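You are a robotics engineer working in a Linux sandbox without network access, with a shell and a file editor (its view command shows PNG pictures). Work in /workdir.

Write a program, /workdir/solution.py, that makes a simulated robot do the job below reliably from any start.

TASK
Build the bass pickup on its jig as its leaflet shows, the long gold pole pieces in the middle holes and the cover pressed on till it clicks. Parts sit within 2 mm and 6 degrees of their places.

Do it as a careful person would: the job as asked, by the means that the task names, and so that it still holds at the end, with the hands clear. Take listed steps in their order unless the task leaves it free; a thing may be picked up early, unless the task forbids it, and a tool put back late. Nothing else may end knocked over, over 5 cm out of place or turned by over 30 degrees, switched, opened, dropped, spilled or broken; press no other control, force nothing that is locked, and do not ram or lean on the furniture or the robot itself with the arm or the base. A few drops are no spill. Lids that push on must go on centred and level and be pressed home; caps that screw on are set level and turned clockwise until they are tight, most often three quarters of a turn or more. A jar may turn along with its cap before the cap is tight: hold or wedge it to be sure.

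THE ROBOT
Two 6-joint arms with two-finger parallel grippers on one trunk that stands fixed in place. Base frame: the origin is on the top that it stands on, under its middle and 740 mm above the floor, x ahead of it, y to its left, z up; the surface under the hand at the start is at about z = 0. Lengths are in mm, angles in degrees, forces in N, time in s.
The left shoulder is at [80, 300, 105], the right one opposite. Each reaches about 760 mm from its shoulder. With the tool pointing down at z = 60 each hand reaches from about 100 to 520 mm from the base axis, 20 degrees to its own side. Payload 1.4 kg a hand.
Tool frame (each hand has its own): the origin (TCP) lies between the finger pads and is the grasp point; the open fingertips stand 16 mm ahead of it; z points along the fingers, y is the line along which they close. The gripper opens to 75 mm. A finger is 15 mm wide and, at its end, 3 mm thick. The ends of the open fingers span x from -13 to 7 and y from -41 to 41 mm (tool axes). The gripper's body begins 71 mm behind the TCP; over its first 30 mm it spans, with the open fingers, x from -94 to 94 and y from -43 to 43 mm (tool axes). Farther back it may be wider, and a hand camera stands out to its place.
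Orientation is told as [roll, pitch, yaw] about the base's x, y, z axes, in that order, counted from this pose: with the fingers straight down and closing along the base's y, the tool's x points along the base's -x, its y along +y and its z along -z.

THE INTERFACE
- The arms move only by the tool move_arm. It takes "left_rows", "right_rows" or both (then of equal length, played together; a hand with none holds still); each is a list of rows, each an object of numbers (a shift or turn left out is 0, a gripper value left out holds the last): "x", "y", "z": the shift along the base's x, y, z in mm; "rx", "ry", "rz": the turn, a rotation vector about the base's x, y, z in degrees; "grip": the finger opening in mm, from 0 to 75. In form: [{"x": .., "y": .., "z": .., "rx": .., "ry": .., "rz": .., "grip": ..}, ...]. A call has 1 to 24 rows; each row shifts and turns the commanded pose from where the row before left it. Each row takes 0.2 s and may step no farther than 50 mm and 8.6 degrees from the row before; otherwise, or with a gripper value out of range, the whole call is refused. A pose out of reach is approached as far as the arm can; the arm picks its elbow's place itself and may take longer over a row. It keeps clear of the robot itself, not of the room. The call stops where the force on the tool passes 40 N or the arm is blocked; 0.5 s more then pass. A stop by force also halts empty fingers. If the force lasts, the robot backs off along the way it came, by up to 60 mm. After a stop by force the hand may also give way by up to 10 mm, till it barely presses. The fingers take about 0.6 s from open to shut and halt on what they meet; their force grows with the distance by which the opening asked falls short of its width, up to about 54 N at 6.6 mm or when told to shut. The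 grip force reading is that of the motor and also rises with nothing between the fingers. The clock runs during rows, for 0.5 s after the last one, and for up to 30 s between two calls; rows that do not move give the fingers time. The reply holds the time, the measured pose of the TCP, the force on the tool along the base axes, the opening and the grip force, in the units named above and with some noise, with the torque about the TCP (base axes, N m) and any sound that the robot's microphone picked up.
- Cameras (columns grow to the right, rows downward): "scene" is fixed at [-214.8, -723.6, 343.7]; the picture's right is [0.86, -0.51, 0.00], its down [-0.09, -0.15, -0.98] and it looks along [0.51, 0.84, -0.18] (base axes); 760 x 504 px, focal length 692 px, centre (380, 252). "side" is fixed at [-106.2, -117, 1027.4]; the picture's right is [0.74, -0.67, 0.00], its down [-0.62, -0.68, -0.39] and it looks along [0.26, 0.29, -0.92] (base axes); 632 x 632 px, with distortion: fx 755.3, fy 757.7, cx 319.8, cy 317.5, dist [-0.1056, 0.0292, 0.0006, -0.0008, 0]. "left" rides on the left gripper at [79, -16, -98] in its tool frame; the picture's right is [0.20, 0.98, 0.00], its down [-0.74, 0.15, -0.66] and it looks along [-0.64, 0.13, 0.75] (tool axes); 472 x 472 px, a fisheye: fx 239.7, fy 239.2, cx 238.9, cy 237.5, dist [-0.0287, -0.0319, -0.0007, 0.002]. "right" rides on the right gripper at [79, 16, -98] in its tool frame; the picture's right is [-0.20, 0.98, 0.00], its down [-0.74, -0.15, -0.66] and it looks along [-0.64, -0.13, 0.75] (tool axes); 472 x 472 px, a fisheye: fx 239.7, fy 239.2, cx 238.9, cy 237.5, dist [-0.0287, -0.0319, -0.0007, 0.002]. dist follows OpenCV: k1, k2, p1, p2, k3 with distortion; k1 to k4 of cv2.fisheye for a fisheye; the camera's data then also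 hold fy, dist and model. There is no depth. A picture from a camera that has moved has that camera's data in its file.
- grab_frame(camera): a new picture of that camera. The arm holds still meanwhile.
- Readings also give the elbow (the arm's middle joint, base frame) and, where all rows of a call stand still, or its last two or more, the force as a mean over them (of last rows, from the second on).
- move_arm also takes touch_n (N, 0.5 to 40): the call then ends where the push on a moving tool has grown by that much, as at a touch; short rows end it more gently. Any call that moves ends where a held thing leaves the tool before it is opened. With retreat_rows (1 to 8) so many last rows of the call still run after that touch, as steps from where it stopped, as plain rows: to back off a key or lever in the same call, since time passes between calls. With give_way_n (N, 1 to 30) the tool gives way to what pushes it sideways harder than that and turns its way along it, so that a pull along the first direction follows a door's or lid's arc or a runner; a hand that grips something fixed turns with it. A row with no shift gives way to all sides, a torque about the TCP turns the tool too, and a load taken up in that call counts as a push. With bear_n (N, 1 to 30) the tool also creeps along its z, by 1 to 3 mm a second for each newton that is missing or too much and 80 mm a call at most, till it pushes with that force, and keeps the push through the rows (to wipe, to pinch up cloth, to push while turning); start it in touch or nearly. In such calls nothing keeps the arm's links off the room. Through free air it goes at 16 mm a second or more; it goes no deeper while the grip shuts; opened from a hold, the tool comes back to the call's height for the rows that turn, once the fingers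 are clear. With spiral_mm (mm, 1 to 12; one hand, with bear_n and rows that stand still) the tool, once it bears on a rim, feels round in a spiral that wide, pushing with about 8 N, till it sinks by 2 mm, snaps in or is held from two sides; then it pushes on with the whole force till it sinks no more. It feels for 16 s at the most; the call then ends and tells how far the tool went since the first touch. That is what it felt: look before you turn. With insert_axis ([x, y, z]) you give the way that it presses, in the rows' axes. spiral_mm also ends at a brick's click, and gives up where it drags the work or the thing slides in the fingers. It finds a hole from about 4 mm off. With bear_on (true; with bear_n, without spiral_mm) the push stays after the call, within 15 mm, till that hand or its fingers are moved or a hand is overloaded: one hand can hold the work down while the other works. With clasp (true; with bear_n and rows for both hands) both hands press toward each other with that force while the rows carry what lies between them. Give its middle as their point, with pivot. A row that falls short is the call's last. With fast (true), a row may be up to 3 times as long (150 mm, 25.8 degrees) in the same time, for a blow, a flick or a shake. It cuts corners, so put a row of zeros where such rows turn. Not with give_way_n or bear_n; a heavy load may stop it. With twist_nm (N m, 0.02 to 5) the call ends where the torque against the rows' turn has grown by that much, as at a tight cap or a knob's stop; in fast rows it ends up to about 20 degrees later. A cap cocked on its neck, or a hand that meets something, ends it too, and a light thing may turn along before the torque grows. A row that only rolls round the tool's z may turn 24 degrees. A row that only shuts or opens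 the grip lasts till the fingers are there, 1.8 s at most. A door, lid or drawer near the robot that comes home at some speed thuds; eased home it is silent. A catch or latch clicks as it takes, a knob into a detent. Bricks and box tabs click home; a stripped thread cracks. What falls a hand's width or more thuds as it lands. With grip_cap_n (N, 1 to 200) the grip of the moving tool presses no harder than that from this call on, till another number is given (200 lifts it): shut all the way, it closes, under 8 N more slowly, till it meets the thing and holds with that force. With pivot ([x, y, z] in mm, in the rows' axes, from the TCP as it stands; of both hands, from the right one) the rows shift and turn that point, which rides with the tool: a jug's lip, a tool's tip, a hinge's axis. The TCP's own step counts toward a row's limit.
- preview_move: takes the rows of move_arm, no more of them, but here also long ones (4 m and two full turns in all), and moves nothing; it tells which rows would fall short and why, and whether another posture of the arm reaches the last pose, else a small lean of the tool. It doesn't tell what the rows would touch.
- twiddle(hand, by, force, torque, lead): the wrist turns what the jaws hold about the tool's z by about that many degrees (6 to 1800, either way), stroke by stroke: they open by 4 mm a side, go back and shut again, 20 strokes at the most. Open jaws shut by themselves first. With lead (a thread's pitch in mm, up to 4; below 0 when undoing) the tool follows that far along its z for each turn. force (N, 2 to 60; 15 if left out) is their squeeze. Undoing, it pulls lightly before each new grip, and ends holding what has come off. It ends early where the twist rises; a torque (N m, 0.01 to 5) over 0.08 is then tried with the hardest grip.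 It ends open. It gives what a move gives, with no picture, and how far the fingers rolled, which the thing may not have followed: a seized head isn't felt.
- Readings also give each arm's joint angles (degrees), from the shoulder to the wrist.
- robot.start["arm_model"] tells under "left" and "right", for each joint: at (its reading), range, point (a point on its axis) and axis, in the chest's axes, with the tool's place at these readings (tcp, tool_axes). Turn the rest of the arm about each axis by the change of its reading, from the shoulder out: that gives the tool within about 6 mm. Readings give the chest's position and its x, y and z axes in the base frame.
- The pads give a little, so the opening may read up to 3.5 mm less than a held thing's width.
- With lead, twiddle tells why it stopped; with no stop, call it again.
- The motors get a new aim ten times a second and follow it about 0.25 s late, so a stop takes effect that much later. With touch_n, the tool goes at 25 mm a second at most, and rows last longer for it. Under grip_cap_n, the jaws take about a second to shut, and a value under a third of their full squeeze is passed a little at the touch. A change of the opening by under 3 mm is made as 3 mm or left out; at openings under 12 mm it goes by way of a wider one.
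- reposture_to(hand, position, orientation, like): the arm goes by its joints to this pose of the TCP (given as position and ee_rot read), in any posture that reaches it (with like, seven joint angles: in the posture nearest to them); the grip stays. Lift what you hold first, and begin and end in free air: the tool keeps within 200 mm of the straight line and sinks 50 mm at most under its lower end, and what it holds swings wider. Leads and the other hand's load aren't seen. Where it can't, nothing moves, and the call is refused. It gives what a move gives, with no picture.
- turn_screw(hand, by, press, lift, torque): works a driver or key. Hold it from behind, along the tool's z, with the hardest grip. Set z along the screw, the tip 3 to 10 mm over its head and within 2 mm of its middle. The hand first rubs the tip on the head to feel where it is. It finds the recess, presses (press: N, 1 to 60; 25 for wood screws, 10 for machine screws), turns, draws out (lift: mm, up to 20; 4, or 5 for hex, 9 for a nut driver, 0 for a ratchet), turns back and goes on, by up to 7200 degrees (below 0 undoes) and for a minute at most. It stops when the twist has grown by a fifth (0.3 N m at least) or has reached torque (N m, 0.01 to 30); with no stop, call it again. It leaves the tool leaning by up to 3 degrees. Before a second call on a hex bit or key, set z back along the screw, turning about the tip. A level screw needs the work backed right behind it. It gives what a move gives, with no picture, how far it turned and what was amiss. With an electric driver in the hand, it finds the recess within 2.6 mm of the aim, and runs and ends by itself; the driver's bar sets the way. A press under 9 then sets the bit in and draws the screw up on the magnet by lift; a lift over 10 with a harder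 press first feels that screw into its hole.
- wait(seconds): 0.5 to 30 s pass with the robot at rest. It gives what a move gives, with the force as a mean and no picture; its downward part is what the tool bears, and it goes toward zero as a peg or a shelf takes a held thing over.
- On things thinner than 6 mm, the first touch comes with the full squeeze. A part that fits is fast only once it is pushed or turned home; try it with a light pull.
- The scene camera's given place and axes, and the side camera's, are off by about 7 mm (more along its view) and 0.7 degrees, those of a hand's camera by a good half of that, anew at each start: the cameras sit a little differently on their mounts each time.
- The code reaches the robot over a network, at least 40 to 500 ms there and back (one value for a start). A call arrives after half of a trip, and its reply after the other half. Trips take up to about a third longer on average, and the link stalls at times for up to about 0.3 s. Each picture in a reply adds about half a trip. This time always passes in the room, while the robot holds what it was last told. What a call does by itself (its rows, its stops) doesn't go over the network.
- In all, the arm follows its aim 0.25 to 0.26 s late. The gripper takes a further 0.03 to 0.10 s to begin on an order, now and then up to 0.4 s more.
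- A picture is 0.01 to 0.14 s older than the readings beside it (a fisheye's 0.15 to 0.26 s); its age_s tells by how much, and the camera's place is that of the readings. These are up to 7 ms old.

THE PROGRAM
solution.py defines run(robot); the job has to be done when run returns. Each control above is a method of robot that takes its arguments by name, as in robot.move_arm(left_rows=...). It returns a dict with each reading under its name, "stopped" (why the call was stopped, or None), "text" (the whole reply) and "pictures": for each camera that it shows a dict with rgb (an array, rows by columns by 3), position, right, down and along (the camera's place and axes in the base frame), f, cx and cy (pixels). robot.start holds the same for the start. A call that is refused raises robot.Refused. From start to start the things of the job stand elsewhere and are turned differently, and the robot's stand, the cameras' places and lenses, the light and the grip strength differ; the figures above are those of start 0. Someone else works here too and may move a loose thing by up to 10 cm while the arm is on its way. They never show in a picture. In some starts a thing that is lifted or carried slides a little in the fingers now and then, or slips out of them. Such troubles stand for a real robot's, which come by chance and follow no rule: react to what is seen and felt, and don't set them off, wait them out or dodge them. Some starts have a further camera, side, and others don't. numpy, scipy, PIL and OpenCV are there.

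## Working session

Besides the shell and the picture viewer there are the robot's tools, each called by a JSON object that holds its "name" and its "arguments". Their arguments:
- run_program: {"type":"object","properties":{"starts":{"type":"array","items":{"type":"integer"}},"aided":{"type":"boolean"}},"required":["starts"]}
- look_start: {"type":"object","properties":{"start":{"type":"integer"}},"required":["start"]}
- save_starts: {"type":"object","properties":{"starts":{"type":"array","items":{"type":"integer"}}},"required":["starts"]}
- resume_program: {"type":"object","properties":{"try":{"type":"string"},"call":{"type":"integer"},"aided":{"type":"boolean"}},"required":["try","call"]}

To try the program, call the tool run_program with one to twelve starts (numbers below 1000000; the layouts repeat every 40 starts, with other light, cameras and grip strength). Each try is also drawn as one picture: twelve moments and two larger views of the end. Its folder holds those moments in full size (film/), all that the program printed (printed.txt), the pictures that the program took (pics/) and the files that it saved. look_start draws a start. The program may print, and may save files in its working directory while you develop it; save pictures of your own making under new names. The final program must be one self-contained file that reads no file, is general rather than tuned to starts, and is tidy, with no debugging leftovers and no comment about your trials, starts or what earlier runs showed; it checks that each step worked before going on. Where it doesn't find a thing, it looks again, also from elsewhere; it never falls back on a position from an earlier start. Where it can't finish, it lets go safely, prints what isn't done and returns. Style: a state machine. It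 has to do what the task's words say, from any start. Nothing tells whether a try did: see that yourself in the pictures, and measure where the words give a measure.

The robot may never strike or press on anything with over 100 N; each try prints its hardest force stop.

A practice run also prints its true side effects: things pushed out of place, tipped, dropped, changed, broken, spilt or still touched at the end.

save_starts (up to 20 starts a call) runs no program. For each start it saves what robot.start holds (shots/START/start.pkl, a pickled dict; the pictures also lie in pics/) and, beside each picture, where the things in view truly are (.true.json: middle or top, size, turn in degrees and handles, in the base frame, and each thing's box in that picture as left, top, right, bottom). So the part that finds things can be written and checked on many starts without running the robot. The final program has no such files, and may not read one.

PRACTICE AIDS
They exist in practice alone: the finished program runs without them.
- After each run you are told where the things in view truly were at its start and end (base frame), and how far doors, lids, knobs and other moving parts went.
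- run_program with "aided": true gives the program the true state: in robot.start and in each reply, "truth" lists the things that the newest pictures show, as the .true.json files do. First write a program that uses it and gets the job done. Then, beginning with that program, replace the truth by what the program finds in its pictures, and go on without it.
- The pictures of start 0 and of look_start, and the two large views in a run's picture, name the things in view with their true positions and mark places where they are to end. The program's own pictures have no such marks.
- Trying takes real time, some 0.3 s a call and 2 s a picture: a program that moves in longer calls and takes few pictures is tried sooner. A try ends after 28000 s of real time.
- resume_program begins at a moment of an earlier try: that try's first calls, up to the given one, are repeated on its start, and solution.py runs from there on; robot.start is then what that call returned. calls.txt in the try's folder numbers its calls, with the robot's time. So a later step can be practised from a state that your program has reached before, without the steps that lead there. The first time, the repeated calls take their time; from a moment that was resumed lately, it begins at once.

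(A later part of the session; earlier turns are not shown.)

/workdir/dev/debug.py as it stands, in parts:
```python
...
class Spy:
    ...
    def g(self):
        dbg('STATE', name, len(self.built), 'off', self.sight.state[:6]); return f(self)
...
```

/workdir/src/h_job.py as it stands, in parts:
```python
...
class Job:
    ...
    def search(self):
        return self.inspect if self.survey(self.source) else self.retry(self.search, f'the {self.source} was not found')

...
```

{"name": "run_program", "arguments": {"starts": [211,212,213,214,215,216,217,219]}}

```text
start 211: the program ran to its end; ended at 783 s after 257 calls; force stops 0; side effects: none; picture: runs/038_start211/film.png
truly, at the start (base frame, mm): brass baseplate middle [374.0, 367.0, 17.0], turned 126.0 degrees; black coil middle [136.0, 158.0, 8.0], turned -35.0 degrees; cream coil middle [415.0, 353.0, 8.0], turned -94.0 degrees; short silver pole piece middle [355.0, -9.0, 16.0], turned -53.0 degrees; long gold pole piece middle [393.0, 73.0, 17.0], turned -53.0 degrees; long gold pole piece middle [298.0, 0.0, 17.0], turned -53.0 degrees; short silver pole piece middle [387.0, 15.0, 16.0], turned -53.0 degrees; short silver pole piece middle [361.0, 48.0, 16.0], turned -53.0 degrees; long gold pole piece middle [323.0, -33.0, 17.0], turned -53.0 degrees; long gold pole piece middle [419.0, 39.0, 17.0], turned -53.0 degrees; short silver pole piece middle [330.0, 24.0, 16.0], turned -53.0 degrees; blue pickup cover middle [382.0, 217.0, 9.0], turned 58.0 degrees; cream pickup ring middle [385.0, -242.0, 18.0], turned -90.0 degrees; ribbed parts board middle [430.0, -200.0, 7.0], turned -90.0 degrees; white pickguard middle [481.0, -198.0, 16.0], turned -90.0 degrees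; cream pickup ring middle [385.0, -158.0, 18.0], turned -90.0 degrees
truly, at the end (base frame, mm): brass baseplate middle [260.0, 160.0, 35.0], turned 90.0 degrees; black coil middle [136.0, 158.0, 8.0], turned -35.0 degrees; cream coil middle [262.0, 158.0, 42.0], turned 90.0 degrees; short silver pole piece middle [355.0, -9.0, 16.0], turned -53.0 degrees; long gold pole piece middle [393.0, 73.0, 17.0], turned -53.0 degrees; long gold pole piece middle [298.0, 0.0, 17.0], turned -53.0 degrees; short silver pole piece middle [387.0, 15.0, 16.0], turned -53.0 degrees; short silver pole piece middle [361.0, 48.0, 16.0], turned -53.0 degrees; long gold pole piece middle [323.0, -33.0, 17.0], turned -53.0 degrees; long gold pole piece middle [419.0, 39.0, 17.0], turned -53.0 degrees; short silver pole piece middle [330.0, 24.0, 16.0], turned -53.0 degrees; blue pickup cover middle [382.0, 217.0, 9.0], turned 58.0 degrees; cream pickup ring middle [385.0, -242.0, 18.0], turned -90.0 degrees; preamp battery middle [275.0, -275.0, 9.0], turned 0.0 degrees; black pickup middle [275.0, -210.0, 10.0], turned -90.0 degrees; ribbed parts board middle [430.0, -200.0, 7.0], turned -90.0 degrees
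drop 0 [ 262.00  158.00   38.00] drop 1 [ 272.00  156.00   45.00] Stopped because the cream coil was not found.
Not done: cream coil, black coil, cover
built 1 calls 257 sim 782 real 647 click 0 ['0:topped (emulated slip)', '1:topped (emulated slip)', '1:s not seen on its seat', '1:et over the cream coil', '1:where it had been seen', '1:et over the cream coil', '1:where it had been seen', '1:eam coil was not found']

start 212: the program ran to its end; ended at 380 s after 172 calls; force stops 7, the hardest at 44 N; side effects: none; picture: runs/038_start212/film.png
truly, at the start (base frame, mm): brass baseplate middle [380.0, 278.0, 22.0], turned 155.0 degrees; black coil middle [87.0, 153.0, 8.0], turned -178.0 degrees; cream coil middle [412.0, 248.0, 8.0], turned -65.0 degrees; short silver pole piece middle [269.0, -84.0, 16.0], turned -57.0 degrees; long gold pole piece middle [313.0, -6.0, 17.0], turned -57.0 degrees; long gold pole piece middle [212.0, -71.0, 17.0], turned -57.0 degrees; short silver pole piece middle [302.0, -63.0, 16.0], turned -57.0 degrees; short silver pole piece middle [279.0, -27.0, 16.0], turned -57.0 degrees; long gold pole piece middle [235.0, -106.0, 17.0], turned -57.0 degrees; long gold pole piece middle [336.0, -41.0, 17.0], turned -57.0 degrees; short silver pole piece middle [246.0, -49.0, 16.0], turned -57.0 degrees; blue pickup cover middle [396.0, 112.0, 9.0], turned -95.0 degrees; cream pickup ring middle [385.0, -292.0, 18.0], turned -90.0 degrees; ribbed parts board middle [430.0, -250.0, 7.0], turned -90.0 degrees; cream pickup ring middle [385.0, -208.0, 18.0], turned -90.0 degrees; white pickguard middle [481.0, -248.0, 16.0], turned -90.0 degrees
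truly, at the end (base frame, mm): brass baseplate middle [270.0, 107.0, 35.0], turned 90.0 degrees; black coil middle [87.0, 153.0, 8.0], turned -178.0 degrees; cream coil middle [412.0, 248.0, 8.0], turned -65.0 degrees; short silver pole piece middle [269.0, -84.0, 16.0], turned -57.0 degrees; long gold pole piece middle [313.0, -6.0, 17.0], turned -57.0 degrees; long gold pole piece middle [212.0, -71.0, 17.0], turned -57.0 degrees; short silver pole piece middle [302.0, -63.0, 16.0], turned -57.0 degrees; short silver pole piece middle [279.0, -27.0, 16.0], turned -57.0 degrees; long gold pole piece middle [235.0, -106.0, 17.0], turned -57.0 degrees; long gold pole piece middle [336.0, -41.0, 17.0], turned -57.0 degrees; short silver pole piece middle [246.0, -49.0, 16.0], turned -57.0 degrees; blue pickup cover middle [396.0, 112.0, 9.0], turned -95.0 degrees; cream pickup ring middle [385.0, -292.0, 18.0], turned -90.0 degrees; preamp battery middle [275.0, -325.0, 9.0], turned 0.0 degrees; black pickup middle [275.0, -260.0, 10.0], turned -90.0 degrees; ribbed parts board middle [430.0, -250.0, 7.0], turned -90.0 degrees
drop 0 [ 250.00  106.00   45.00] Stopped because the arm was stopped (stopped in row 6 (left hand): the force on the tool passed its limit at 44 N (the readings are from after the stop); the commanded pose is now the measured one).
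Not done: baseplate, cream coil, black coil, cover
built 0 calls 172 sim 380 real 352 click 0 ['0:topped (emulated slip)', '0:s not seen on its seat', '0: now the measured one)', '0: now the measured one)', '0:ot seen in the fingers', '0:ot seen in the fingers', '0: now the measured one)', '0: now the measured one)']

start 213: the program ran to its end; ended at 710 s after 282 calls; force stops 0; side effects: none; picture: runs/038_start213/film.png
truly, at the start (base frame, mm): brass baseplate middle [176.0, 175.0, 7.0], turned 89.0 degrees; black coil middle [330.0, 498.0, 8.0], turned -12.0 degrees; cream coil middle [113.0, 424.0, 8.0], turned -3.0 degrees; short silver pole piece middle [322.0, 117.0, 16.0], turned -76.0 degrees; long gold pole piece middle [390.0, 176.0, 17.0], turned -76.0 degrees; long gold pole piece middle [274.0, 148.0, 17.0], turned -76.0 degrees; short silver pole piece middle [361.0, 126.0, 16.0], turned -76.0 degrees; short silver pole piece middle [351.0, 167.0, 16.0], turned -76.0 degrees; long gold pole piece middle [284.0, 107.0, 17.0], turned -76.0 degrees; long gold pole piece middle [400.0, 136.0, 17.0], turned -76.0 degrees; short silver pole piece middle [313.0, 158.0, 16.0], turned -76.0 degrees; blue pickup cover middle [395.0, 303.0, 9.0], turned -76.0 degrees; bass pickup leaflet middle [584.0, 293.0, 133.0], turned -93.0 degrees; pole piece holder middle [337.0, 142.0, 6.0], turned -76.0 degrees; cream pickup ring middle [385.0, -92.0, 18.0], turned -90.0 degrees; preamp battery middle [275.0, -125.0, 9.0], turned 0.0 degrees
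truly, at the end (base frame, mm): brass baseplate middle [260.0, 309.0, 35.0], turned -90.0 degrees; black coil middle [248.0, 309.0, 39.0], turned 90.0 degrees; cream coil middle [271.0, 309.0, 39.0], turned 90.0 degrees; short silver pole piece middle [322.0, 117.0, 16.0], turned -76.0 degrees; long gold pole piece middle [390.0, 176.0, 17.0], turned -76.0 degrees; long gold pole piece middle [274.0, 148.0, 17.0], turned -76.0 degrees; short silver pole piece middle [361.0, 126.0, 16.0], turned -76.0 degrees; short silver pole piece middle [351.0, 167.0, 16.0], turned -76.0 degrees; long gold pole piece middle [284.0, 107.0, 17.0], turned -76.0 degrees; long gold pole piece middle [400.0, 136.0, 17.0], turned -76.0 degrees; short silver pole piece middle [313.0, 158.0, 16.0], turned -76.0 degrees; blue pickup cover middle [260.0, 310.0, 40.0], turned 90.0 degrees; baseplate rest middle [235.0, 478.0, 8.0], turned -90.0 degrees; pole piece holder middle [337.0, 142.0, 6.0], turned -76.0 degrees; guitar body leaflet middle [643.0, -375.0, 183.0], turned -90.0 degrees; preamp battery middle [275.0, -125.0, 9.0], turned 0.0 degrees
drop 0 [ 246.00  311.00   35.00] drop 1 [ 259.00  309.00   54.00] drop 2 [ 236.00  309.00   47.00] drop 3 [ 246.00  302.00   72.00] built 4 calls 282 sim 710 real 614 click 1 ['0:topped (emulated slip)', '1:topped (emulated slip)', '2:topped (emulated slip)', '3:topped (emulated slip)', '3:s not seen on its seat', '3:where it had been seen', '3:where it had been seen', '3:where it had been seen']

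start 214: the program ran to its end; ended at 251 s after 125 calls; force stops 0; side effects: none; picture: runs/038_start214/film.png
truly, at the start (base frame, mm): brass baseplate middle [191.0, 186.0, 16.0], turned 113.0 degrees; black coil middle [292.0, 286.0, 8.0], turned -103.0 degrees; cream coil middle [382.0, 304.0, 8.0], turned 9.0 degrees; short silver pole piece middle [282.0, -69.0, 16.0], turned -66.0 degrees; long gold pole piece middle [339.0, 2.0, 17.0], turned -66.0 degrees; long gold pole piece middle [229.0, -47.0, 17.0], turned -66.0 degrees; short silver pole piece middle [319.0, -53.0, 16.0], turned -66.0 degrees; short silver pole piece middle [302.0, -14.0, 16.0], turned -66.0 degrees; long gold pole piece middle [246.0, -85.0, 17.0], turned -66.0 degrees; long gold pole piece middle [356.0, -36.0, 17.0], turned -66.0 degrees; short silver pole piece middle [265.0, -30.0, 16.0], turned -66.0 degrees; blue pickup cover middle [377.0, 162.0, 9.0], turned 0.0 degrees; cream pickup ring middle [385.0, -292.0, 18.0], turned -90.0 degrees; ribbed parts board middle [430.0, -250.0, 7.0], turned -90.0 degrees; cream pickup ring middle [385.0, -208.0, 18.0], turned -90.0 degrees; white pickguard middle [481.0, -248.0, 16.0], turned -90.0 degrees
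truly, at the end (base frame, mm): brass baseplate middle [260.0, 110.0, 35.0], turned 90.0 degrees; black coil middle [248.0, 110.0, 39.0], turned 90.0 degrees; cream coil middle [272.0, 110.0, 39.0], turned -90.0 degrees; short silver pole piece middle [282.0, -69.0, 16.0], turned -66.0 degrees; long gold pole piece middle [339.0, 2.0, 17.0], turned -66.0 degrees; long gold pole piece middle [229.0, -47.0, 17.0], turned -66.0 degrees; short silver pole piece middle [319.0, -53.0, 16.0], turned -66.0 degrees; short silver pole piece middle [302.0, -14.0, 16.0], turned -66.0 degrees; long gold pole piece middle [246.0, -85.0, 17.0], turned -66.0 degrees; long gold pole piece middle [356.0, -36.0, 17.0], turned -66.0 degrees; short silver pole piece middle [265.0, -30.0, 16.0], turned -66.0 degrees; blue pickup cover middle [260.0, 110.0, 40.0], turned -91.0 degrees; cream pickup ring middle [385.0, -292.0, 18.0], turned -90.0 degrees; preamp battery middle [275.0, -325.0, 9.0], turned 0.0 degrees; black pickup middle [275.0, -260.0, 10.0], turned -90.0 degrees; ribbed parts board middle [430.0, -250.0, 7.0], turned -90.0 degrees
drop 0 [ 270.00  110.00   38.00] drop 1 [ 284.00  109.00   48.00] drop 2 [ 259.00  109.00   53.00] drop 3 [ 271.00  108.00   60.00] built 4 calls 125 sim 251 real 268 click 1 ['0:topped (emulated slip)', '1:topped (emulated slip)', '2:topped (emulated slip)', '3:topped (emulated slip)', '3: cover did not go down']

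start 215: the program ran to its end; ended at 273 s after 126 calls; force stops 0; side effects: none; picture: runs/038_start215/film.png
truly, at the start (base frame, mm): brass baseplate middle [203.0, 321.0, 19.0], turned 139.0 degrees; black coil middle [149.0, 134.0, 8.0], turned -107.0 degrees; cream coil middle [355.0, 262.0, 8.0], turned 44.0 degrees; short silver pole piece middle [131.0, -62.0, 16.0], turned -115.0 degrees; long gold pole piece middle [221.0, -57.0, 17.0], turned -115.0 degrees; long gold pole piece middle [112.0, -7.0, 17.0], turned -115.0 degrees; short silver pole piece middle [167.0, -78.0, 16.0], turned -115.0 degrees; short silver pole piece middle [185.0, -40.0, 16.0], turned -115.0 degrees; long gold pole piece middle [94.0, -45.0, 17.0], turned -115.0 degrees; long gold pole piece middle [203.0, -95.0, 17.0], turned -115.0 degrees; short silver pole piece middle [148.0, -23.0, 16.0], turned -115.0 degrees; blue pickup cover middle [418.0, 132.0, 9.0], turned -88.0 degrees; cream pickup ring middle [385.0, -292.0, 18.0], turned -90.0 degrees; ribbed parts board middle [430.0, -250.0, 7.0], turned -90.0 degrees; cream pickup ring middle [385.0, -208.0, 18.0], turned -90.0 degrees; white pickguard middle [481.0, -248.0, 16.0], turned -90.0 degrees
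truly, at the end (base frame, mm): brass baseplate middle [260.0, 110.0, 35.0], turned 90.0 degrees; black coil middle [249.0, 110.0, 39.0], turned -90.0 degrees; cream coil middle [272.0, 110.0, 39.0], turned -90.0 degrees; short silver pole piece middle [131.0, -62.0, 16.0], turned -115.0 degrees; long gold pole piece middle [221.0, -57.0, 17.0], turned -115.0 degrees; long gold pole piece middle [112.0, -7.0, 17.0], turned -115.0 degrees; short silver pole piece middle [167.0, -78.0, 16.0], turned -115.0 degrees; short silver pole piece middle [185.0, -40.0, 16.0], turned -115.0 degrees; long gold pole piece middle [94.0, -45.0, 17.0], turned -115.0 degrees; long gold pole piece middle [203.0, -95.0, 17.0], turned -115.0 degrees; short silver pole piece middle [148.0, -23.0, 16.0], turned -115.0 degrees; blue pickup cover middle [260.0, 110.0, 40.0], turned -90.0 degrees; cream pickup ring middle [385.0, -292.0, 18.0], turned -90.0 degrees; preamp battery middle [275.0, -325.0, 9.0], turned 0.0 degrees; black pickup middle [275.0, -260.0, 10.0], turned -90.0 degrees; ribbed parts board middle [430.0, -250.0, 7.0], turned -90.0 degrees
drop 0 [ 242.00  108.00   41.00] drop 1 [ 255.00  108.00   47.00] drop 2 [ 231.00  110.00   45.00] drop 3 [ 243.00  110.00   61.00] built 4 calls 126 sim 273 real 282 click 1 ['0:topped (emulated slip)', '1:topped (emulated slip)', '2:topped (emulated slip)', '3:topped (emulated slip)', '3: cover did not go down']

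start 216: the program ran to its end; ended at 236 s after 128 calls; force stops 0; side effects: none; picture: runs/038_start216/film.png
truly, at the start (base frame, mm): brass baseplate middle [214.0, 321.0, 11.0], turned 160.0 degrees; black coil middle [161.0, 103.0, 8.0], turned -72.0 degrees; cream coil middle [368.0, 360.0, 8.0], turned 125.0 degrees; short silver pole piece middle [327.0, 3.0, 16.0], turned -79.0 degrees; long gold pole piece middle [398.0, 59.0, 17.0], turned -79.0 degrees; long gold pole piece middle [280.0, 36.0, 17.0], turned -79.0 degrees; short silver pole piece middle [366.0, 10.0, 16.0], turned -79.0 degrees; short silver pole piece middle [359.0, 51.0, 16.0], turned -79.0 degrees; long gold pole piece middle [288.0, -5.0, 17.0], turned -79.0 degrees; long gold pole piece middle [406.0, 17.0, 17.0], turned -79.0 degrees; short silver pole piece middle [319.0, 44.0, 16.0], turned -79.0 degrees; blue pickup cover middle [403.0, 216.0, 9.0], turned -163.0 degrees; cream pickup ring middle [385.0, -242.0, 18.0], turned -90.0 degrees; ribbed parts board middle [430.0, -200.0, 7.0], turned -90.0 degrees; baseplate rest middle [279.0, 316.0, 8.0], turned -92.0 degrees; white pickguard middle [481.0, -198.0, 16.0], turned -90.0 degrees
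truly, at the end (base frame, mm): brass baseplate middle [260.0, 160.0, 35.0], turned 90.0 degrees; black coil middle [248.0, 160.0, 39.0], turned -90.0 degrees; cream coil middle [273.0, 160.0, 39.0], turned 90.0 degrees; short silver pole piece middle [327.0, 3.0, 16.0], turned -79.0 degrees; long gold pole piece middle [398.0, 59.0, 17.0], turned -79.0 degrees; long gold pole piece middle [280.0, 36.0, 17.0], turned -79.0 degrees; short silver pole piece middle [366.0, 10.0, 16.0], turned -79.0 degrees; short silver pole piece middle [359.0, 51.0, 16.0], turned -79.0 degrees; long gold pole piece middle [288.0, -5.0, 17.0], turned -79.0 degrees; long gold pole piece middle [406.0, 17.0, 17.0], turned -79.0 degrees; short silver pole piece middle [319.0, 44.0, 16.0], turned -79.0 degrees; blue pickup cover middle [260.0, 160.0, 40.0], turned 90.0 degrees; cream pickup ring middle [385.0, -242.0, 18.0], turned -90.0 degrees; preamp battery middle [275.0, -275.0, 9.0], turned 0.0 degrees; pole piece holder middle [343.0, 27.0, 6.0], turned -79.0 degrees; baseplate rest middle [279.0, 316.0, 8.0], turned -92.0 degrees
drop 0 [ 251.00  158.00   36.00] drop 1 [ 263.00  156.00   44.00] drop 2 [ 241.00  157.00   47.00] drop 3 [ 251.00  159.00   61.00] built 4 calls 128 sim 236 real 265 click 1 ['0:topped (emulated slip)', '1:topped (emulated slip)', '2:topped (emulated slip)', '3:topped (emulated slip)', '3: cover did not go down']

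start 217: the program ran to its end; ended at 319 s after 161 calls; force stops 0; side effects: none; picture: runs/038_start217/film.png
truly, at the start (base frame, mm): brass baseplate middle [158.0, 106.0, 19.0], turned 164.0 degrees; black coil middle [155.0, 301.0, 8.0], turned 81.0 degrees; cream coil middle [168.0, 151.0, 8.0], turned 115.0 degrees; short silver pole piece middle [289.0, -82.0, 16.0], turned -84.0 degrees; long gold pole piece middle [364.0, -32.0, 17.0], turned -84.0 degrees; long gold pole piece middle [245.0, -45.0, 17.0], turned -84.0 degrees; short silver pole piece middle [329.0, -78.0, 16.0], turned -84.0 degrees; short silver pole piece middle [324.0, -36.0, 16.0], turned -84.0 degrees; long gold pole piece middle [250.0, -87.0, 17.0], turned -84.0 degrees; long gold pole piece middle [369.0, -74.0, 17.0], turned -84.0 degrees; short silver pole piece middle [285.0, -41.0, 16.0], turned -84.0 degrees; blue pickup cover middle [349.0, 179.0, 9.0], turned -81.0 degrees; cream pickup ring middle [385.0, -292.0, 18.0], turned -90.0 degrees; ribbed parts board middle [430.0, -250.0, 7.0], turned -90.0 degrees; cream pickup ring middle [385.0, -208.0, 18.0], turned -90.0 degrees; white pickguard middle [481.0, -248.0, 16.0], turned -90.0 degrees
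truly, at the end (base frame, mm): brass baseplate middle [260.0, 110.0, 35.0], turned -90.0 degrees; black coil middle [248.0, 111.0, 39.0], turned -90.0 degrees; cream coil middle [272.0, 111.0, 39.0], turned 90.0 degrees; short silver pole piece middle [289.0, -82.0, 16.0], turned -84.0 degrees; long gold pole piece middle [364.0, -32.0, 17.0], turned -84.0 degrees; long gold pole piece middle [245.0, -45.0, 17.0], turned -84.0 degrees; short silver pole piece middle [329.0, -78.0, 16.0], turned -84.0 degrees; short silver pole piece middle [324.0, -36.0, 16.0], turned -84.0 degrees; long gold pole piece middle [250.0, -87.0, 17.0], turned -84.0 degrees; long gold pole piece middle [369.0, -74.0, 17.0], turned -84.0 degrees; short silver pole piece middle [285.0, -41.0, 16.0], turned -84.0 degrees; blue pickup cover middle [260.0, 110.0, 40.0], turned -90.0 degrees; cream pickup ring middle [385.0, -292.0, 18.0], turned -90.0 degrees; preamp battery middle [275.0, -325.0, 9.0], turned 0.0 degrees; black pickup middle [275.0, -260.0, 10.0], turned -90.0 degrees; ribbed parts board middle [430.0, -250.0, 7.0], turned -90.0 degrees
drop 0 [ 248.00  105.00   44.00] drop 1 [ 262.00  108.00   53.00] drop 2 [ 237.00  108.00   47.00] drop 3 [ 250.00  108.00   51.00] built 4 calls 161 sim 319 real 340 click 1 ['0:topped (emulated slip)', '0:s not seen on its seat', '1:topped (emulated slip)', '2:topped (emulated slip)', '3:topped (emulated slip)', '3: cover did not go down']

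start 219: the program ran to its end; ended at 951 s after 383 calls; force stops 1, the hardest at 45 N; side effects: none; picture: runs/038_start219/film.png
truly, at the start (base frame, mm): brass baseplate middle [417.0, 342.0, 16.0], turned -85.0 degrees; black coil middle [434.0, 427.0, 8.0], turned 93.0 degrees; cream coil middle [349.0, 366.0, 8.0], turned 142.0 degrees; short silver pole piece middle [281.0, 25.0, 16.0], turned -63.0 degrees; long gold pole piece middle [333.0, 99.0, 17.0], turned -63.0 degrees; long gold pole piece middle [226.0, 45.0, 17.0], turned -63.0 degrees; short silver pole piece middle [316.0, 43.0, 16.0], turned -63.0 degrees; short silver pole piece middle [297.0, 81.0, 16.0], turned -63.0 degrees; long gold pole piece middle [245.0, 7.0, 17.0], turned -63.0 degrees; long gold pole piece middle [352.0, 61.0, 17.0], turned -63.0 degrees; short silver pole piece middle [262.0, 63.0, 16.0], turned -63.0 degrees; blue pickup cover middle [417.0, 208.0, 9.0], turned -83.0 degrees; cream pickup ring middle [385.0, -192.0, 18.0], turned -90.0 degrees; preamp battery middle [275.0, -225.0, 9.0], turned 0.0 degrees; ribbed parts board middle [430.0, -150.0, 7.0], turned -90.0 degrees; white pickguard middle [481.0, -148.0, 16.0], turned -90.0 degrees
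truly, at the end (base frame, mm): brass baseplate middle [260.0, 210.0, 35.0], turned -90.0 degrees; black coil middle [141.0, 220.0, 12.0], turned -97.0 degrees; cream coil middle [272.0, 210.0, 39.0], turned 89.0 degrees; short silver pole piece middle [281.0, 25.0, 16.0], turned -63.0 degrees; long gold pole piece middle [333.0, 99.0, 17.0], turned -63.0 degrees; long gold pole piece middle [226.0, 45.0, 17.0], turned -63.0 degrees; short silver pole piece middle [316.0, 43.0, 16.0], turned -63.0 degrees; short silver pole piece middle [297.0, 81.0, 16.0], turned -63.0 degrees; long gold pole piece middle [245.0, 7.0, 17.0], turned -63.0 degrees; long gold pole piece middle [352.0, 61.0, 17.0], turned -63.0 degrees; short silver pole piece middle [262.0, 63.0, 16.0], turned -63.0 degrees; blue pickup cover middle [417.0, 208.0, 9.0], turned -83.0 degrees; preamp battery middle [275.0, -225.0, 9.0], turned 0.0 degrees; cream pickup ring middle [385.0, -192.0, 18.0], turned -90.0 degrees; black pickup middle [275.0, -160.0, 10.0], turned -90.0 degrees; ribbed parts board middle [430.0, -150.0, 7.0], turned -90.0 degrees
drop 0 [ 268.00  210.00   38.00] drop 1 [ 276.00  210.00   45.00] drop 2 [ 254.00  211.00   55.00] Stopped because the black coil was not found.
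Not done: black coil, cover
built 2 calls 383 sim 951 real 729 click 0 ['0:s missed the baseplate', '0:topped (emulated slip)', '0:s not seen on its seat', '0: now the measured one)', '0:ot seen in the fingers', '0:ot seen in the fingers', '0:s missed the baseplate', '1:topped (emulated slip)']
```

```bash
cd /workdir && for f in $(grep -l "held thing left" runs/*/log.txt); do awk -v r=$(basename $(dirname $f)) '/^STATE/{st=$2" "$3; k=0} /^   #/{k++} /^   #.*held thing left/{match($0,/row [0-9]+/); print r, st, "call",k, $2,$4,$5,$6,$7, substr($0,RSTART,RLENGTH)}' $f; done; ls runs | wc -l
```

```text
015_start1 align 0 call 2 t59 n22 [256.0, 177.4, 95.7] row 9
022_start57 take 0 call 3 t117 n7 [78.9, 76.9, 36.0] row 7
022_start57 take 0 call 3 t149 n7 [77.6, 76.3, 36.1] row 7
022_start70 align 0 call 1 t54 n7 [376.0, 305.4, 87.9] row 6
023_start20 align 0 call 2 t71 n24 [327.4, 238.2, 91.8] row 6
023_start31 align 0 call 1 t64 n7 [371.1, 134.2, 87.4] row 6
026_start77 align 0 call 2 t67 n24 [269.5, 272.0, 93.2] row 10
027_start119 take 1 call 3 t191 n6 [29.3, 140.8, 39.0] row 6
027_start119 align 1 call 1 t261 n6 [-3.2, 145.7, 104.0] row 6
027_start120 align 2 call 1 t200 n6 [-59.6, 336.3, 99.7] row 6
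027_start138 take 2 call 3 t207 n7 [300.9, 254.9, 44.5] row 7
028_start204 take 2 call 3 t158 n6 [158.9, 183.0, 39.8] row 6
028_start208 align 0 call 2 t71 n24 [261.5, 117.0, 77.7] row 15
028_start208 align 2 call 1 t313 n6 [65.0, 152.5, 97.8] row 6
037_start208 align 2 call 1 t169 n6 [65.2, 153.5, 99.1] row 6
128
```

```bash
cd /workdir && awk '/^DROP/{p=1} p' runs/038_start212/log.txt | grep -v "arrive q\|sight_jig" | sed -E 's/ off \[.*//; s/ +/ /g; s/\[ /[/g; s/\.00//g; s/stopped in row ([0-9]+) \(left hand\): the force.*/FORCESTOP \1/; s/stops so far.*//' | cut -c1-120 | head -100
```

```text
DROP 0 2 [250.31 106.17 44.55 -0.18 -0.39 -90.80]
 #28 t74 move n2 [258.0, 95.9, 54.9] F [0.6, 2.5, 1.8] g 75.1 0.0 
 #29 t75 move n1 [257.9, 95.9, 54.8] F [1.0, 2.3, 1.9] g 75.1 0.0 
RETRY 0 the arm was stopped (emulated slip)
STATE recover 0
 #30 t77 move n2 [257.7, 96.3, 53.7] F [0.3, 1.1, 2.3] g 67.0 0.0 
 #31 t79 move n8 [255.1, 100.5, 87.0] F [0.1, 0.2, -3.3] g 67.0 0.1 
STATE check 0
 #32 t80 move n2 [254.9, 100.3, 87.3] F [1.6, 0.0, -3.6] g 75.1 0.1 
 fit@33 <genexpr> d [0.08 -0.29 1.64 -0.42 -1.72 0.45] sup 0.25 col 0.65 seen 1
 fit@33 <genexpr> d [-0.15 0.03 -0.96 -0.39 0.20 0.95] sup 0.24 col 0.65 seen 1
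RETRY 0 the baseplate was not seen on its seat
STATE search 0
STATE inspect 0
 #34 t82 move n3 [251.4, 104.0, 89.0] F [0.0, 1.3, -4.8] g 75.1 0.1 
 #35 t86 move n21 [256.4, 104.5, 99.0] F [0.7, 0.7, 3.9] g 75.1 0.0 
 detect@36 baseplate [260.03 104.84 28.09 -1.02 -0.46 -90.68] sup 0.92 col 1 seen 0.97 d186
 detect@36 cream coil [402.63 244.06 -1.98 -0.13 -0.44 115.13] sup 1 col 1 seen 1 d306
 detect@36 cover [385.16 107.70 -0.73 0.48 0.47 84.66] sup 1 col 1 seen 0.51 d284
STATE approach 0
 #37 t91 move n2 [256.1, 104.7, 98.0] F [0.0, 1.2, 2.4] g 67.0 0.0 
 >plan after 1 ('cost 6.0', False, array([0, -0, -5]), array([0, 0, -0]))
 #39 t96 move n21 [266.5, 95.2, 65.7] F [-0.1, 1.3, 3.3] g 67.0 0.2 
 fit@40 sight_source d [-0.55 0.87 0.62 1.03 0.47 -0.02] sup 0.85 col 0.97 seen 1
 >approach error [0.48 1.04 10.99 -1.29 0.30 0.27]
 #41 t99 move n12 [266.4, 95.7, 53.8] F [1.7, 1.1, 3.1] g 67.0 0.1 
 fit@42 sight_source d [0.19 -0.31 -0.65 -0.16 -0.60 -0.05] sup 0.84 col 0.92 seen 1
 >approach error [-0.09 0.68 -0.32 -0.02 -0.68 -0.08]
STATE take 0
 #43 t102 move n7 [267.1, 94.9, 41.9] F [0.8, 0.5, 3.2] g 67.0 0.0 
 #44 t108 move n2 [265.3, 95.4, 41.4] F [0.5, 1.0, 5.0] g 54.8 59.1 
 fit@45 sight_source d [-0.79 -1.21 0.35 -0.02 0.24 0.28] sup 0.81 col 0.69 seen 0.92
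 #46 t110 move n7 [265.0, 96.5, 43.5] F [-2.4, 5.8, -18.9] g 54.8 59.0 
STATE align 0
 #47 t112 move n6 [266.3, 95.3, 47.7] F [2.6, -2.7, 1.6] g 54.8 0.2 FORCESTOP 6
RETRY 0 the arm was stopped (FORCESTOP 6
STATE recover 0
 #48 t114 move n9 [263.6, 99.1, 90.9] F [0.5, -0.4, -3.9] g 54.4 0.2 
STATE set_down 0
 #49 t118 move n14 [265.0, 96.9, 50.9] F [0.6, 1.1, 3.0] g 54.4 0.0 
 #50 t119 move n4 [265.5, 96.4, 47.4] F [1.2, -0.5, 3.3] g 54.4 0.0 
 #51 t121 move n4 [265.4, 96.4, 45.6] F [2.3, -1.5, 7.6] g 54.4 0.1 
 #52 t123 move n2 [268.0, 96.1, 46.4] F [-0.4, 0.7, 1.3] g 66.6 0.1 
STATE inspect 0
 #53 t125 move n7 [267.8, 97.1, 96.1] F [0.7, 0.7, -4.1] g 66.6 0.0 
 #54 t130 move n22 [270.0, 99.9, 107.3] F [2.1, 0.0, 2.7] g 74.4 0.2 
 detect@55 baseplate [259.48 105.45 27.98 -0.39 -0.75 -90.53] sup 0.94 col 1 seen 0.98 d185
 detect@55 cream coil [402.78 244.32 -0.89 -0.48 -0.33 115.10] sup 1 col 1 seen 1 d302
 detect@55 cover [385.77 108.06 -0.24 0.24 0.36 84.84] sup 0.99 col 1 seen 0.65 d279
STATE approach 0
 #56 t134 move n2 [269.7, 99.9, 106.6] F [1.0, 0.6, 2.5] g 66.6 0.0 
 >plan after 1 ('cost 6.9', False, array([0, -0, -4]), array([0, 10, 0]))
 #58 t140 move n21 [266.2, 93.9, 63.8] F [1.0, 0.7, 3.0] g 66.6 0.0 
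 fit@59 sight_source d [-1.31 -0.43 0.31 -0.33 0.15 0.09] sup 0.84 col 0.94 seen 1
 >approach error [-1.06 -1.19 10.63 -0.06 -0.06 0.05]
 #60 t144 move n13 [264.1, 94.0, 53.4] F [1.2, 0.6, 2.9] g 66.6 0.0 
 fit@61 sight_source d [0.50 -0.26 0.13 0.01 0.21 -0.07] sup 0.77 col 0.84 seen 1
 >approach error [-0.06 0.50 0.15 -0.07 -0.05 0.11]
STATE take 0
 #62 t146 move n7 [263.8, 93.8, 38.8] F [1.5, -0.1, 2.2] g 66.6 0.0 
 #63 t152 move n2 [263.7, 93.7, 38.7] F [1.2, 1.5, 5.0] g 54.8 58.5 
 fit@64 sight_source d [-0.23 -0.04 0.12 0.01 -0.04 0.08] sup 0.81 col 0.63 seen 0.93
 #65 t154 move n7 [264.1, 94.3, 41.1] F [-0.8, 3.5, -16.5] g 54.8 59.2 
STATE align 0
 #66 t156 move n6 [264.3, 94.0, 45.6] F [3.3, -2.1, 2.2] g 55.1 0.0 FORCESTOP 6
RETRY 0 the arm was stopped (FORCESTOP 6
STATE recover 0
 #67 t158 move n9 [264.0, 96.2, 89.3] F [0.2, 0.2, -4.1] g 54.8 0.1 
STATE align 0
 fit@68 sight_held d [-0.14 -0.91 -0.59 0.02 1.62 0.06] sup 0.22 col 0.48 seen 0.90
 fit@68 sight_held d [-1.18 -1.34 2.98 -0.67 -12.69 -0.67] sup 0.29 col 0.50 seen 0.92
RETRY 0 the baseplate was not seen in the fingers
STATE recover 0
STATE align 0
 fit@69 sight_held d [-1.56 -0.66 -0.25 -0.14 0.43 -0.19] sup 0.26 col 0.48 seen 0.91
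 fit@69 sight_held d [-0.08 -0.42 2.25 0.53 -8.32 0.09] sup 0.25 col 0.51 seen 0.91
RETRY 0 the baseplate was not seen in the fingers
STATE recover 0
STATE set_down 0
 #70 t163 move n15 [263.7, 94.3, 47.3] F [1.9, -0.5, 3.6] g 54.8 0.0 
 #71 t164 move n4 [263.9, 94.4, 45.0] F [0.3, 0.4, 5.0] g 54.8 0.1 
 #72 t166 move n4 [264.0, 93.9, 44.9] F [2.6, -1.2, 8.6] g 54.8 0.0 
 #73 t168 move n2 [264.6, 94.8, 45.9] F [-0.3, -0.7, -0.6] g 66.6 0.0 
STATE inspect 0
 #74 t170 move n7 [264.9, 95.3, 94.5] F [0.7, 0.4, -3.4] g 66.6 0.1 
 #75 t175 move n22 [267.6, 101.4, 107.6] F [1.4, 1.0, 3.1] g 74.7 0.0 
 detect@76 baseplate [259.43 104.94 28.22 -0.57 -0.70 -90.45] sup 0.95 col 1 seen 0.96 d186
 detect@76 cream coil [402.86 244.04 -1 -0.04 -0.19 114.99] sup 1 col 1 seen 1 d304
 detect@76 cover [385.47 107.93 0.25 0.42 0.23 84.95] sup 0.99 col 1 seen 0.64 d281
STATE approach 0
 #77 t179 move n2 [267.4, 101.8, 106.2] F [-1.4, 1.3, 1.9] g 66.6 0.2 
 >plan after 1 ('cost 7.1', False, array([0, -0, -4]), array([0, -10, -0]))
 #79 t184 move n20 [266.7, 99.0, 68.9] F [0.5, 1.6, 3.4] g 66.6 0.1 
 fit@80 sight_source d [-0.28 1.04 -0.01 0.37 -0.02 0.11] sup 0.83 col 1 seen 1
 >approach error [2.17 0.73 12.42 -0.65 -0.22 -0.25]
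 #81 t188 move n11 [266.8, 98.4, 55.7] F [1.3, 0.4, 2.9] g 66.6 0.0 
 fit@82 sight_source d [-0.11 -0.37 0.40 0.38 0.31 -0.06] sup 0.76 col 0.99 seen 1
 >approach error [0.17 -0.05 -1.10 -0.31 0.09 0.27]
STATE take 0
 #83 t190 move n7 [266.0, 98.6, 42.7] F [0.4, 0.5, 3.3] g 66.6 0.0 
```

```bash
cd /workdir && awk '/^DROP 3/{p=1} p' runs/038_start213/log.txt | grep "DROP\|RETRY\|detect\|genexpr\|plan" | sed -E 's/ off \[.*//; s/ +/ /g; s/\[ /[/g; s/\.00//g' | cut -c1-120 | head -40; echo; awk '/^DROP 1/{exit} 1' runs/038_start219/log.txt | grep "DROP\|RETRY\|detect.*basepl\|genexpr\|plan" | sed -E 's/ off \[.*//; s/ +/ /g; s/\[ /[/g; s/\.00//g' | cut -c1-120 | tail -22
```

```text
DROP 3 2 [246.37 302.36 72.48 0.29 0.35 64.89]
RETRY 3 the arm was stopped (emulated slip)
 fit@102 <genexpr> d [0.67 -0.13 -0.97 0.13 0.15 0.21] sup 0.29 col 0.67 seen 1
 fit@102 <genexpr> d [0.89 -0.29 -2.64 -0.06 1.16 -0.67] sup 0.24 col 0.67 seen 1
RETRY 3 the cover was not seen on its seat
RETRY 3 the cover was not where it had been seen
 detect@114 cover [247.81 303.87 45.58 0.15 -0.45 65.55] sup 0.98 col 0.94 seen 0.97 d222
RETRY 3 the cover was not where it had been seen
 detect@125 cover [248.16 300.75 46.27 0.02 0.53 65.57] sup 0.96 col 1 seen 1 d226
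RETRY 3 the cover was not where it had been seen
RETRY 3 the cover was not found
 detect@159 cover [247.81 303.87 45.72 0.14 -0.95 65.63] sup 0.99 col 0.94 seen 0.97 d221
RETRY 3 the cover was not where it had been seen
 detect@170 cover [248.43 301.01 46.08 0.07 0.86 65.63] sup 0.96 col 1 seen 1 d228
RETRY 3 the cover was not where it had been seen
RETRY 3 the cover was not found
 detect@204 cover [249.47 302.35 43.28 -5.57 -0.13 65.53] sup 0.94 col 0.94 seen 0.97 d224
RETRY 3 the cover was not where it had been seen
 detect@215 cover [248.50 300.69 46.27 -0.05 0.67 65.56] sup 0.95 col 1 seen 1 d226
RETRY 3 the cover was not where it had been seen
RETRY 3 the cover was not found
 detect@249 cover [248 303.80 45.14 -0.68 -0.67 65.61] sup 0.98 col 0.94 seen 0.97 d223
 detect@251 cover [246.62 302.42 45.41 -0.07 0.24 65.44] sup 0.98 col 1 seen 1 d175
 >plan after 1 ('cost 9.8', False, array([0, 0, 9]), array([0, -0, 0]))
 fit@281 <genexpr> d [0.26 -0.12 0.40 -0.59 -0.26 -0.19] sup 0.95 col 1 seen 1
 fit@281 <genexpr> d [0.38 -0.09 -4.41 -0.56 -0.36 -0.18] sup 0.95 col 1 seen 1

 >plan after 1 ('cost 9.6', False, array([24, -1, -3]), array([1, 15, 0]))
RETRY 0 the fingers missed the baseplate
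 detect@30 baseplate [433.50 341.74 9.71 -3.13 -8.95 90.68] sup 0.96 col 1 seen 1 d211
 >plan after 1 ('cost 9.8', False, array([-24, 0, -3]), array([-1, -20, 0]))
DROP 0 4 [267.89 209.86 38.42 -0.10 -0.60 -90.52]
RETRY 0 the arm was stopped (emulated slip)
 fit@54 <genexpr> d [0.29 0.61 1.10 -0.28 -0.32 -0.13] sup 0.27 col 0.67 seen 1
 fit@54 <genexpr> d [-0.17 0.71 -3.12 -0.49 -0.01 0.20] sup 0.26 col 0.67 seen 1
RETRY 0 the baseplate was not seen on its seat
 detect@56 baseplate [275.55 210.27 27.99 -0.45 -0.38 -93.04] sup 0.94 col 1 seen 0.96 d192
 >plan after 1 ('cost 7.5', False, array([0, -0, -5]), array([0, 0, -0]))
RETRY 0 the arm was stopped (stopped in row 6 (left hand): the force on the tool passed its limit at 45 N (the readings 
RETRY 0 the baseplate was not seen in the fingers
RETRY 0 the baseplate was not seen in the fingers
 detect@82 baseplate [315.49 211.98 10.83 -23.93 -0.24 -90.32] sup 0.91 col 1 seen 1 d225
 >plan after 1 ('cost 35.0', False, array([0, 3, -7]), array([-5, -0, 0]))
RETRY 0 the fingers missed the baseplate
 detect@96 baseplate [325.27 212.42 9.25 -18.96 -0.31 -90.27] sup 0.93 col 1 seen 1 d212
 >plan after 1 ('cost 20.9', False, array([8, -2, -6]), array([4, -0, -0]))
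 fit@129 <genexpr> d [-0.03 0.18 0.40 -0.08 0.07 -0.16] sup 0.78 col 0.98 seen 1
 fit@129 <genexpr> d [-0.12 0.11 -4.08 -0.48 0.32 -0.13] sup 0.77 col 0.98 seen 1
 >plan after 1 ('cost 6.0', False, array([0, 0, 9]), array([0, -5, 0]))
```

```bash
cd /workdir && cat > dev/t57.py <<'E'
import glob,re,numpy as np
R=[];G=[]
for f in glob.glob('/workdir/runs/0[23]*/log.txt'):
    st=None;last=None
    for l in open(f):
        m=re.match(r'STATE (\w+) (\d+)',l)
        if m:
            if st=='take' and m[1] in('align','relocate'): R.append((last[0],step,f.split('/')[-2]))
            st,step=m[1],int(m[2])
        m=re.search(r' F \[(.*?)\] g (\S+) (\S+)',l)
        if m:
            last=(float(m[1].split(',')[2]),float(m[2]),float(m[3]))
            if st in('align','insert') : G.append((last[2],last[1],f.split('/')[-2]))
print(len(R),sorted(R)[:14]); print(np.percentile([r[0] for r in R],[1,50,99]))
print(sorted(set((round(g[0]),g[2]) for g in G))[:30])
E
python dev/t57.py
```

```text
758 [(-21.7, 0, '038_start219'), (-18.9, 0, '038_start212'), (-18.9, 0, '038_start212'), (-18.7, 0, '038_start212'), (-18.7, 0, '038_start212'), (-18.5, 0, '038_start212'), (-16.5, 0, '038_start212'), (-16.0, 0, '038_start212'), (-6.8, 0, '037_start411'), (-6.6, 0, '027_start69'), (-6.5, 0, '037_start429'), (-6.4, 0, '023_start16'), (-6.4, 0, '023_start25'), (-6.3, 0, '020_start29')]
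[-10.756  -4.5    -3.057]
[(0, '038_start211'), (0, '038_start212'), (0, '038_start213'), (0, '038_start214'), (0, '038_start215'), (0, '038_start216'), (0, '038_start217'), (0, '038_start219'), (1, '023_start15'), (1, '038_start219'), (38, '026_start77'), (39, '022_start70'), (39, '023_start31'), (40, '028_start208'), (41, '027_start120'), (42, '028_start208'), (42, '037_start208'), (43, '023_start20'), (46, '027_start119'), (49, '026_start78'), (50, '026_start73'), (50, '026_start78'), (50, '028_start202'), (51, '026_start73'), (51, '026_start77'), (51, '026_start78'), (51, '028_start202'), (51, '037_start437'), (52, '023_start16'), (52, '023_start27')]
```

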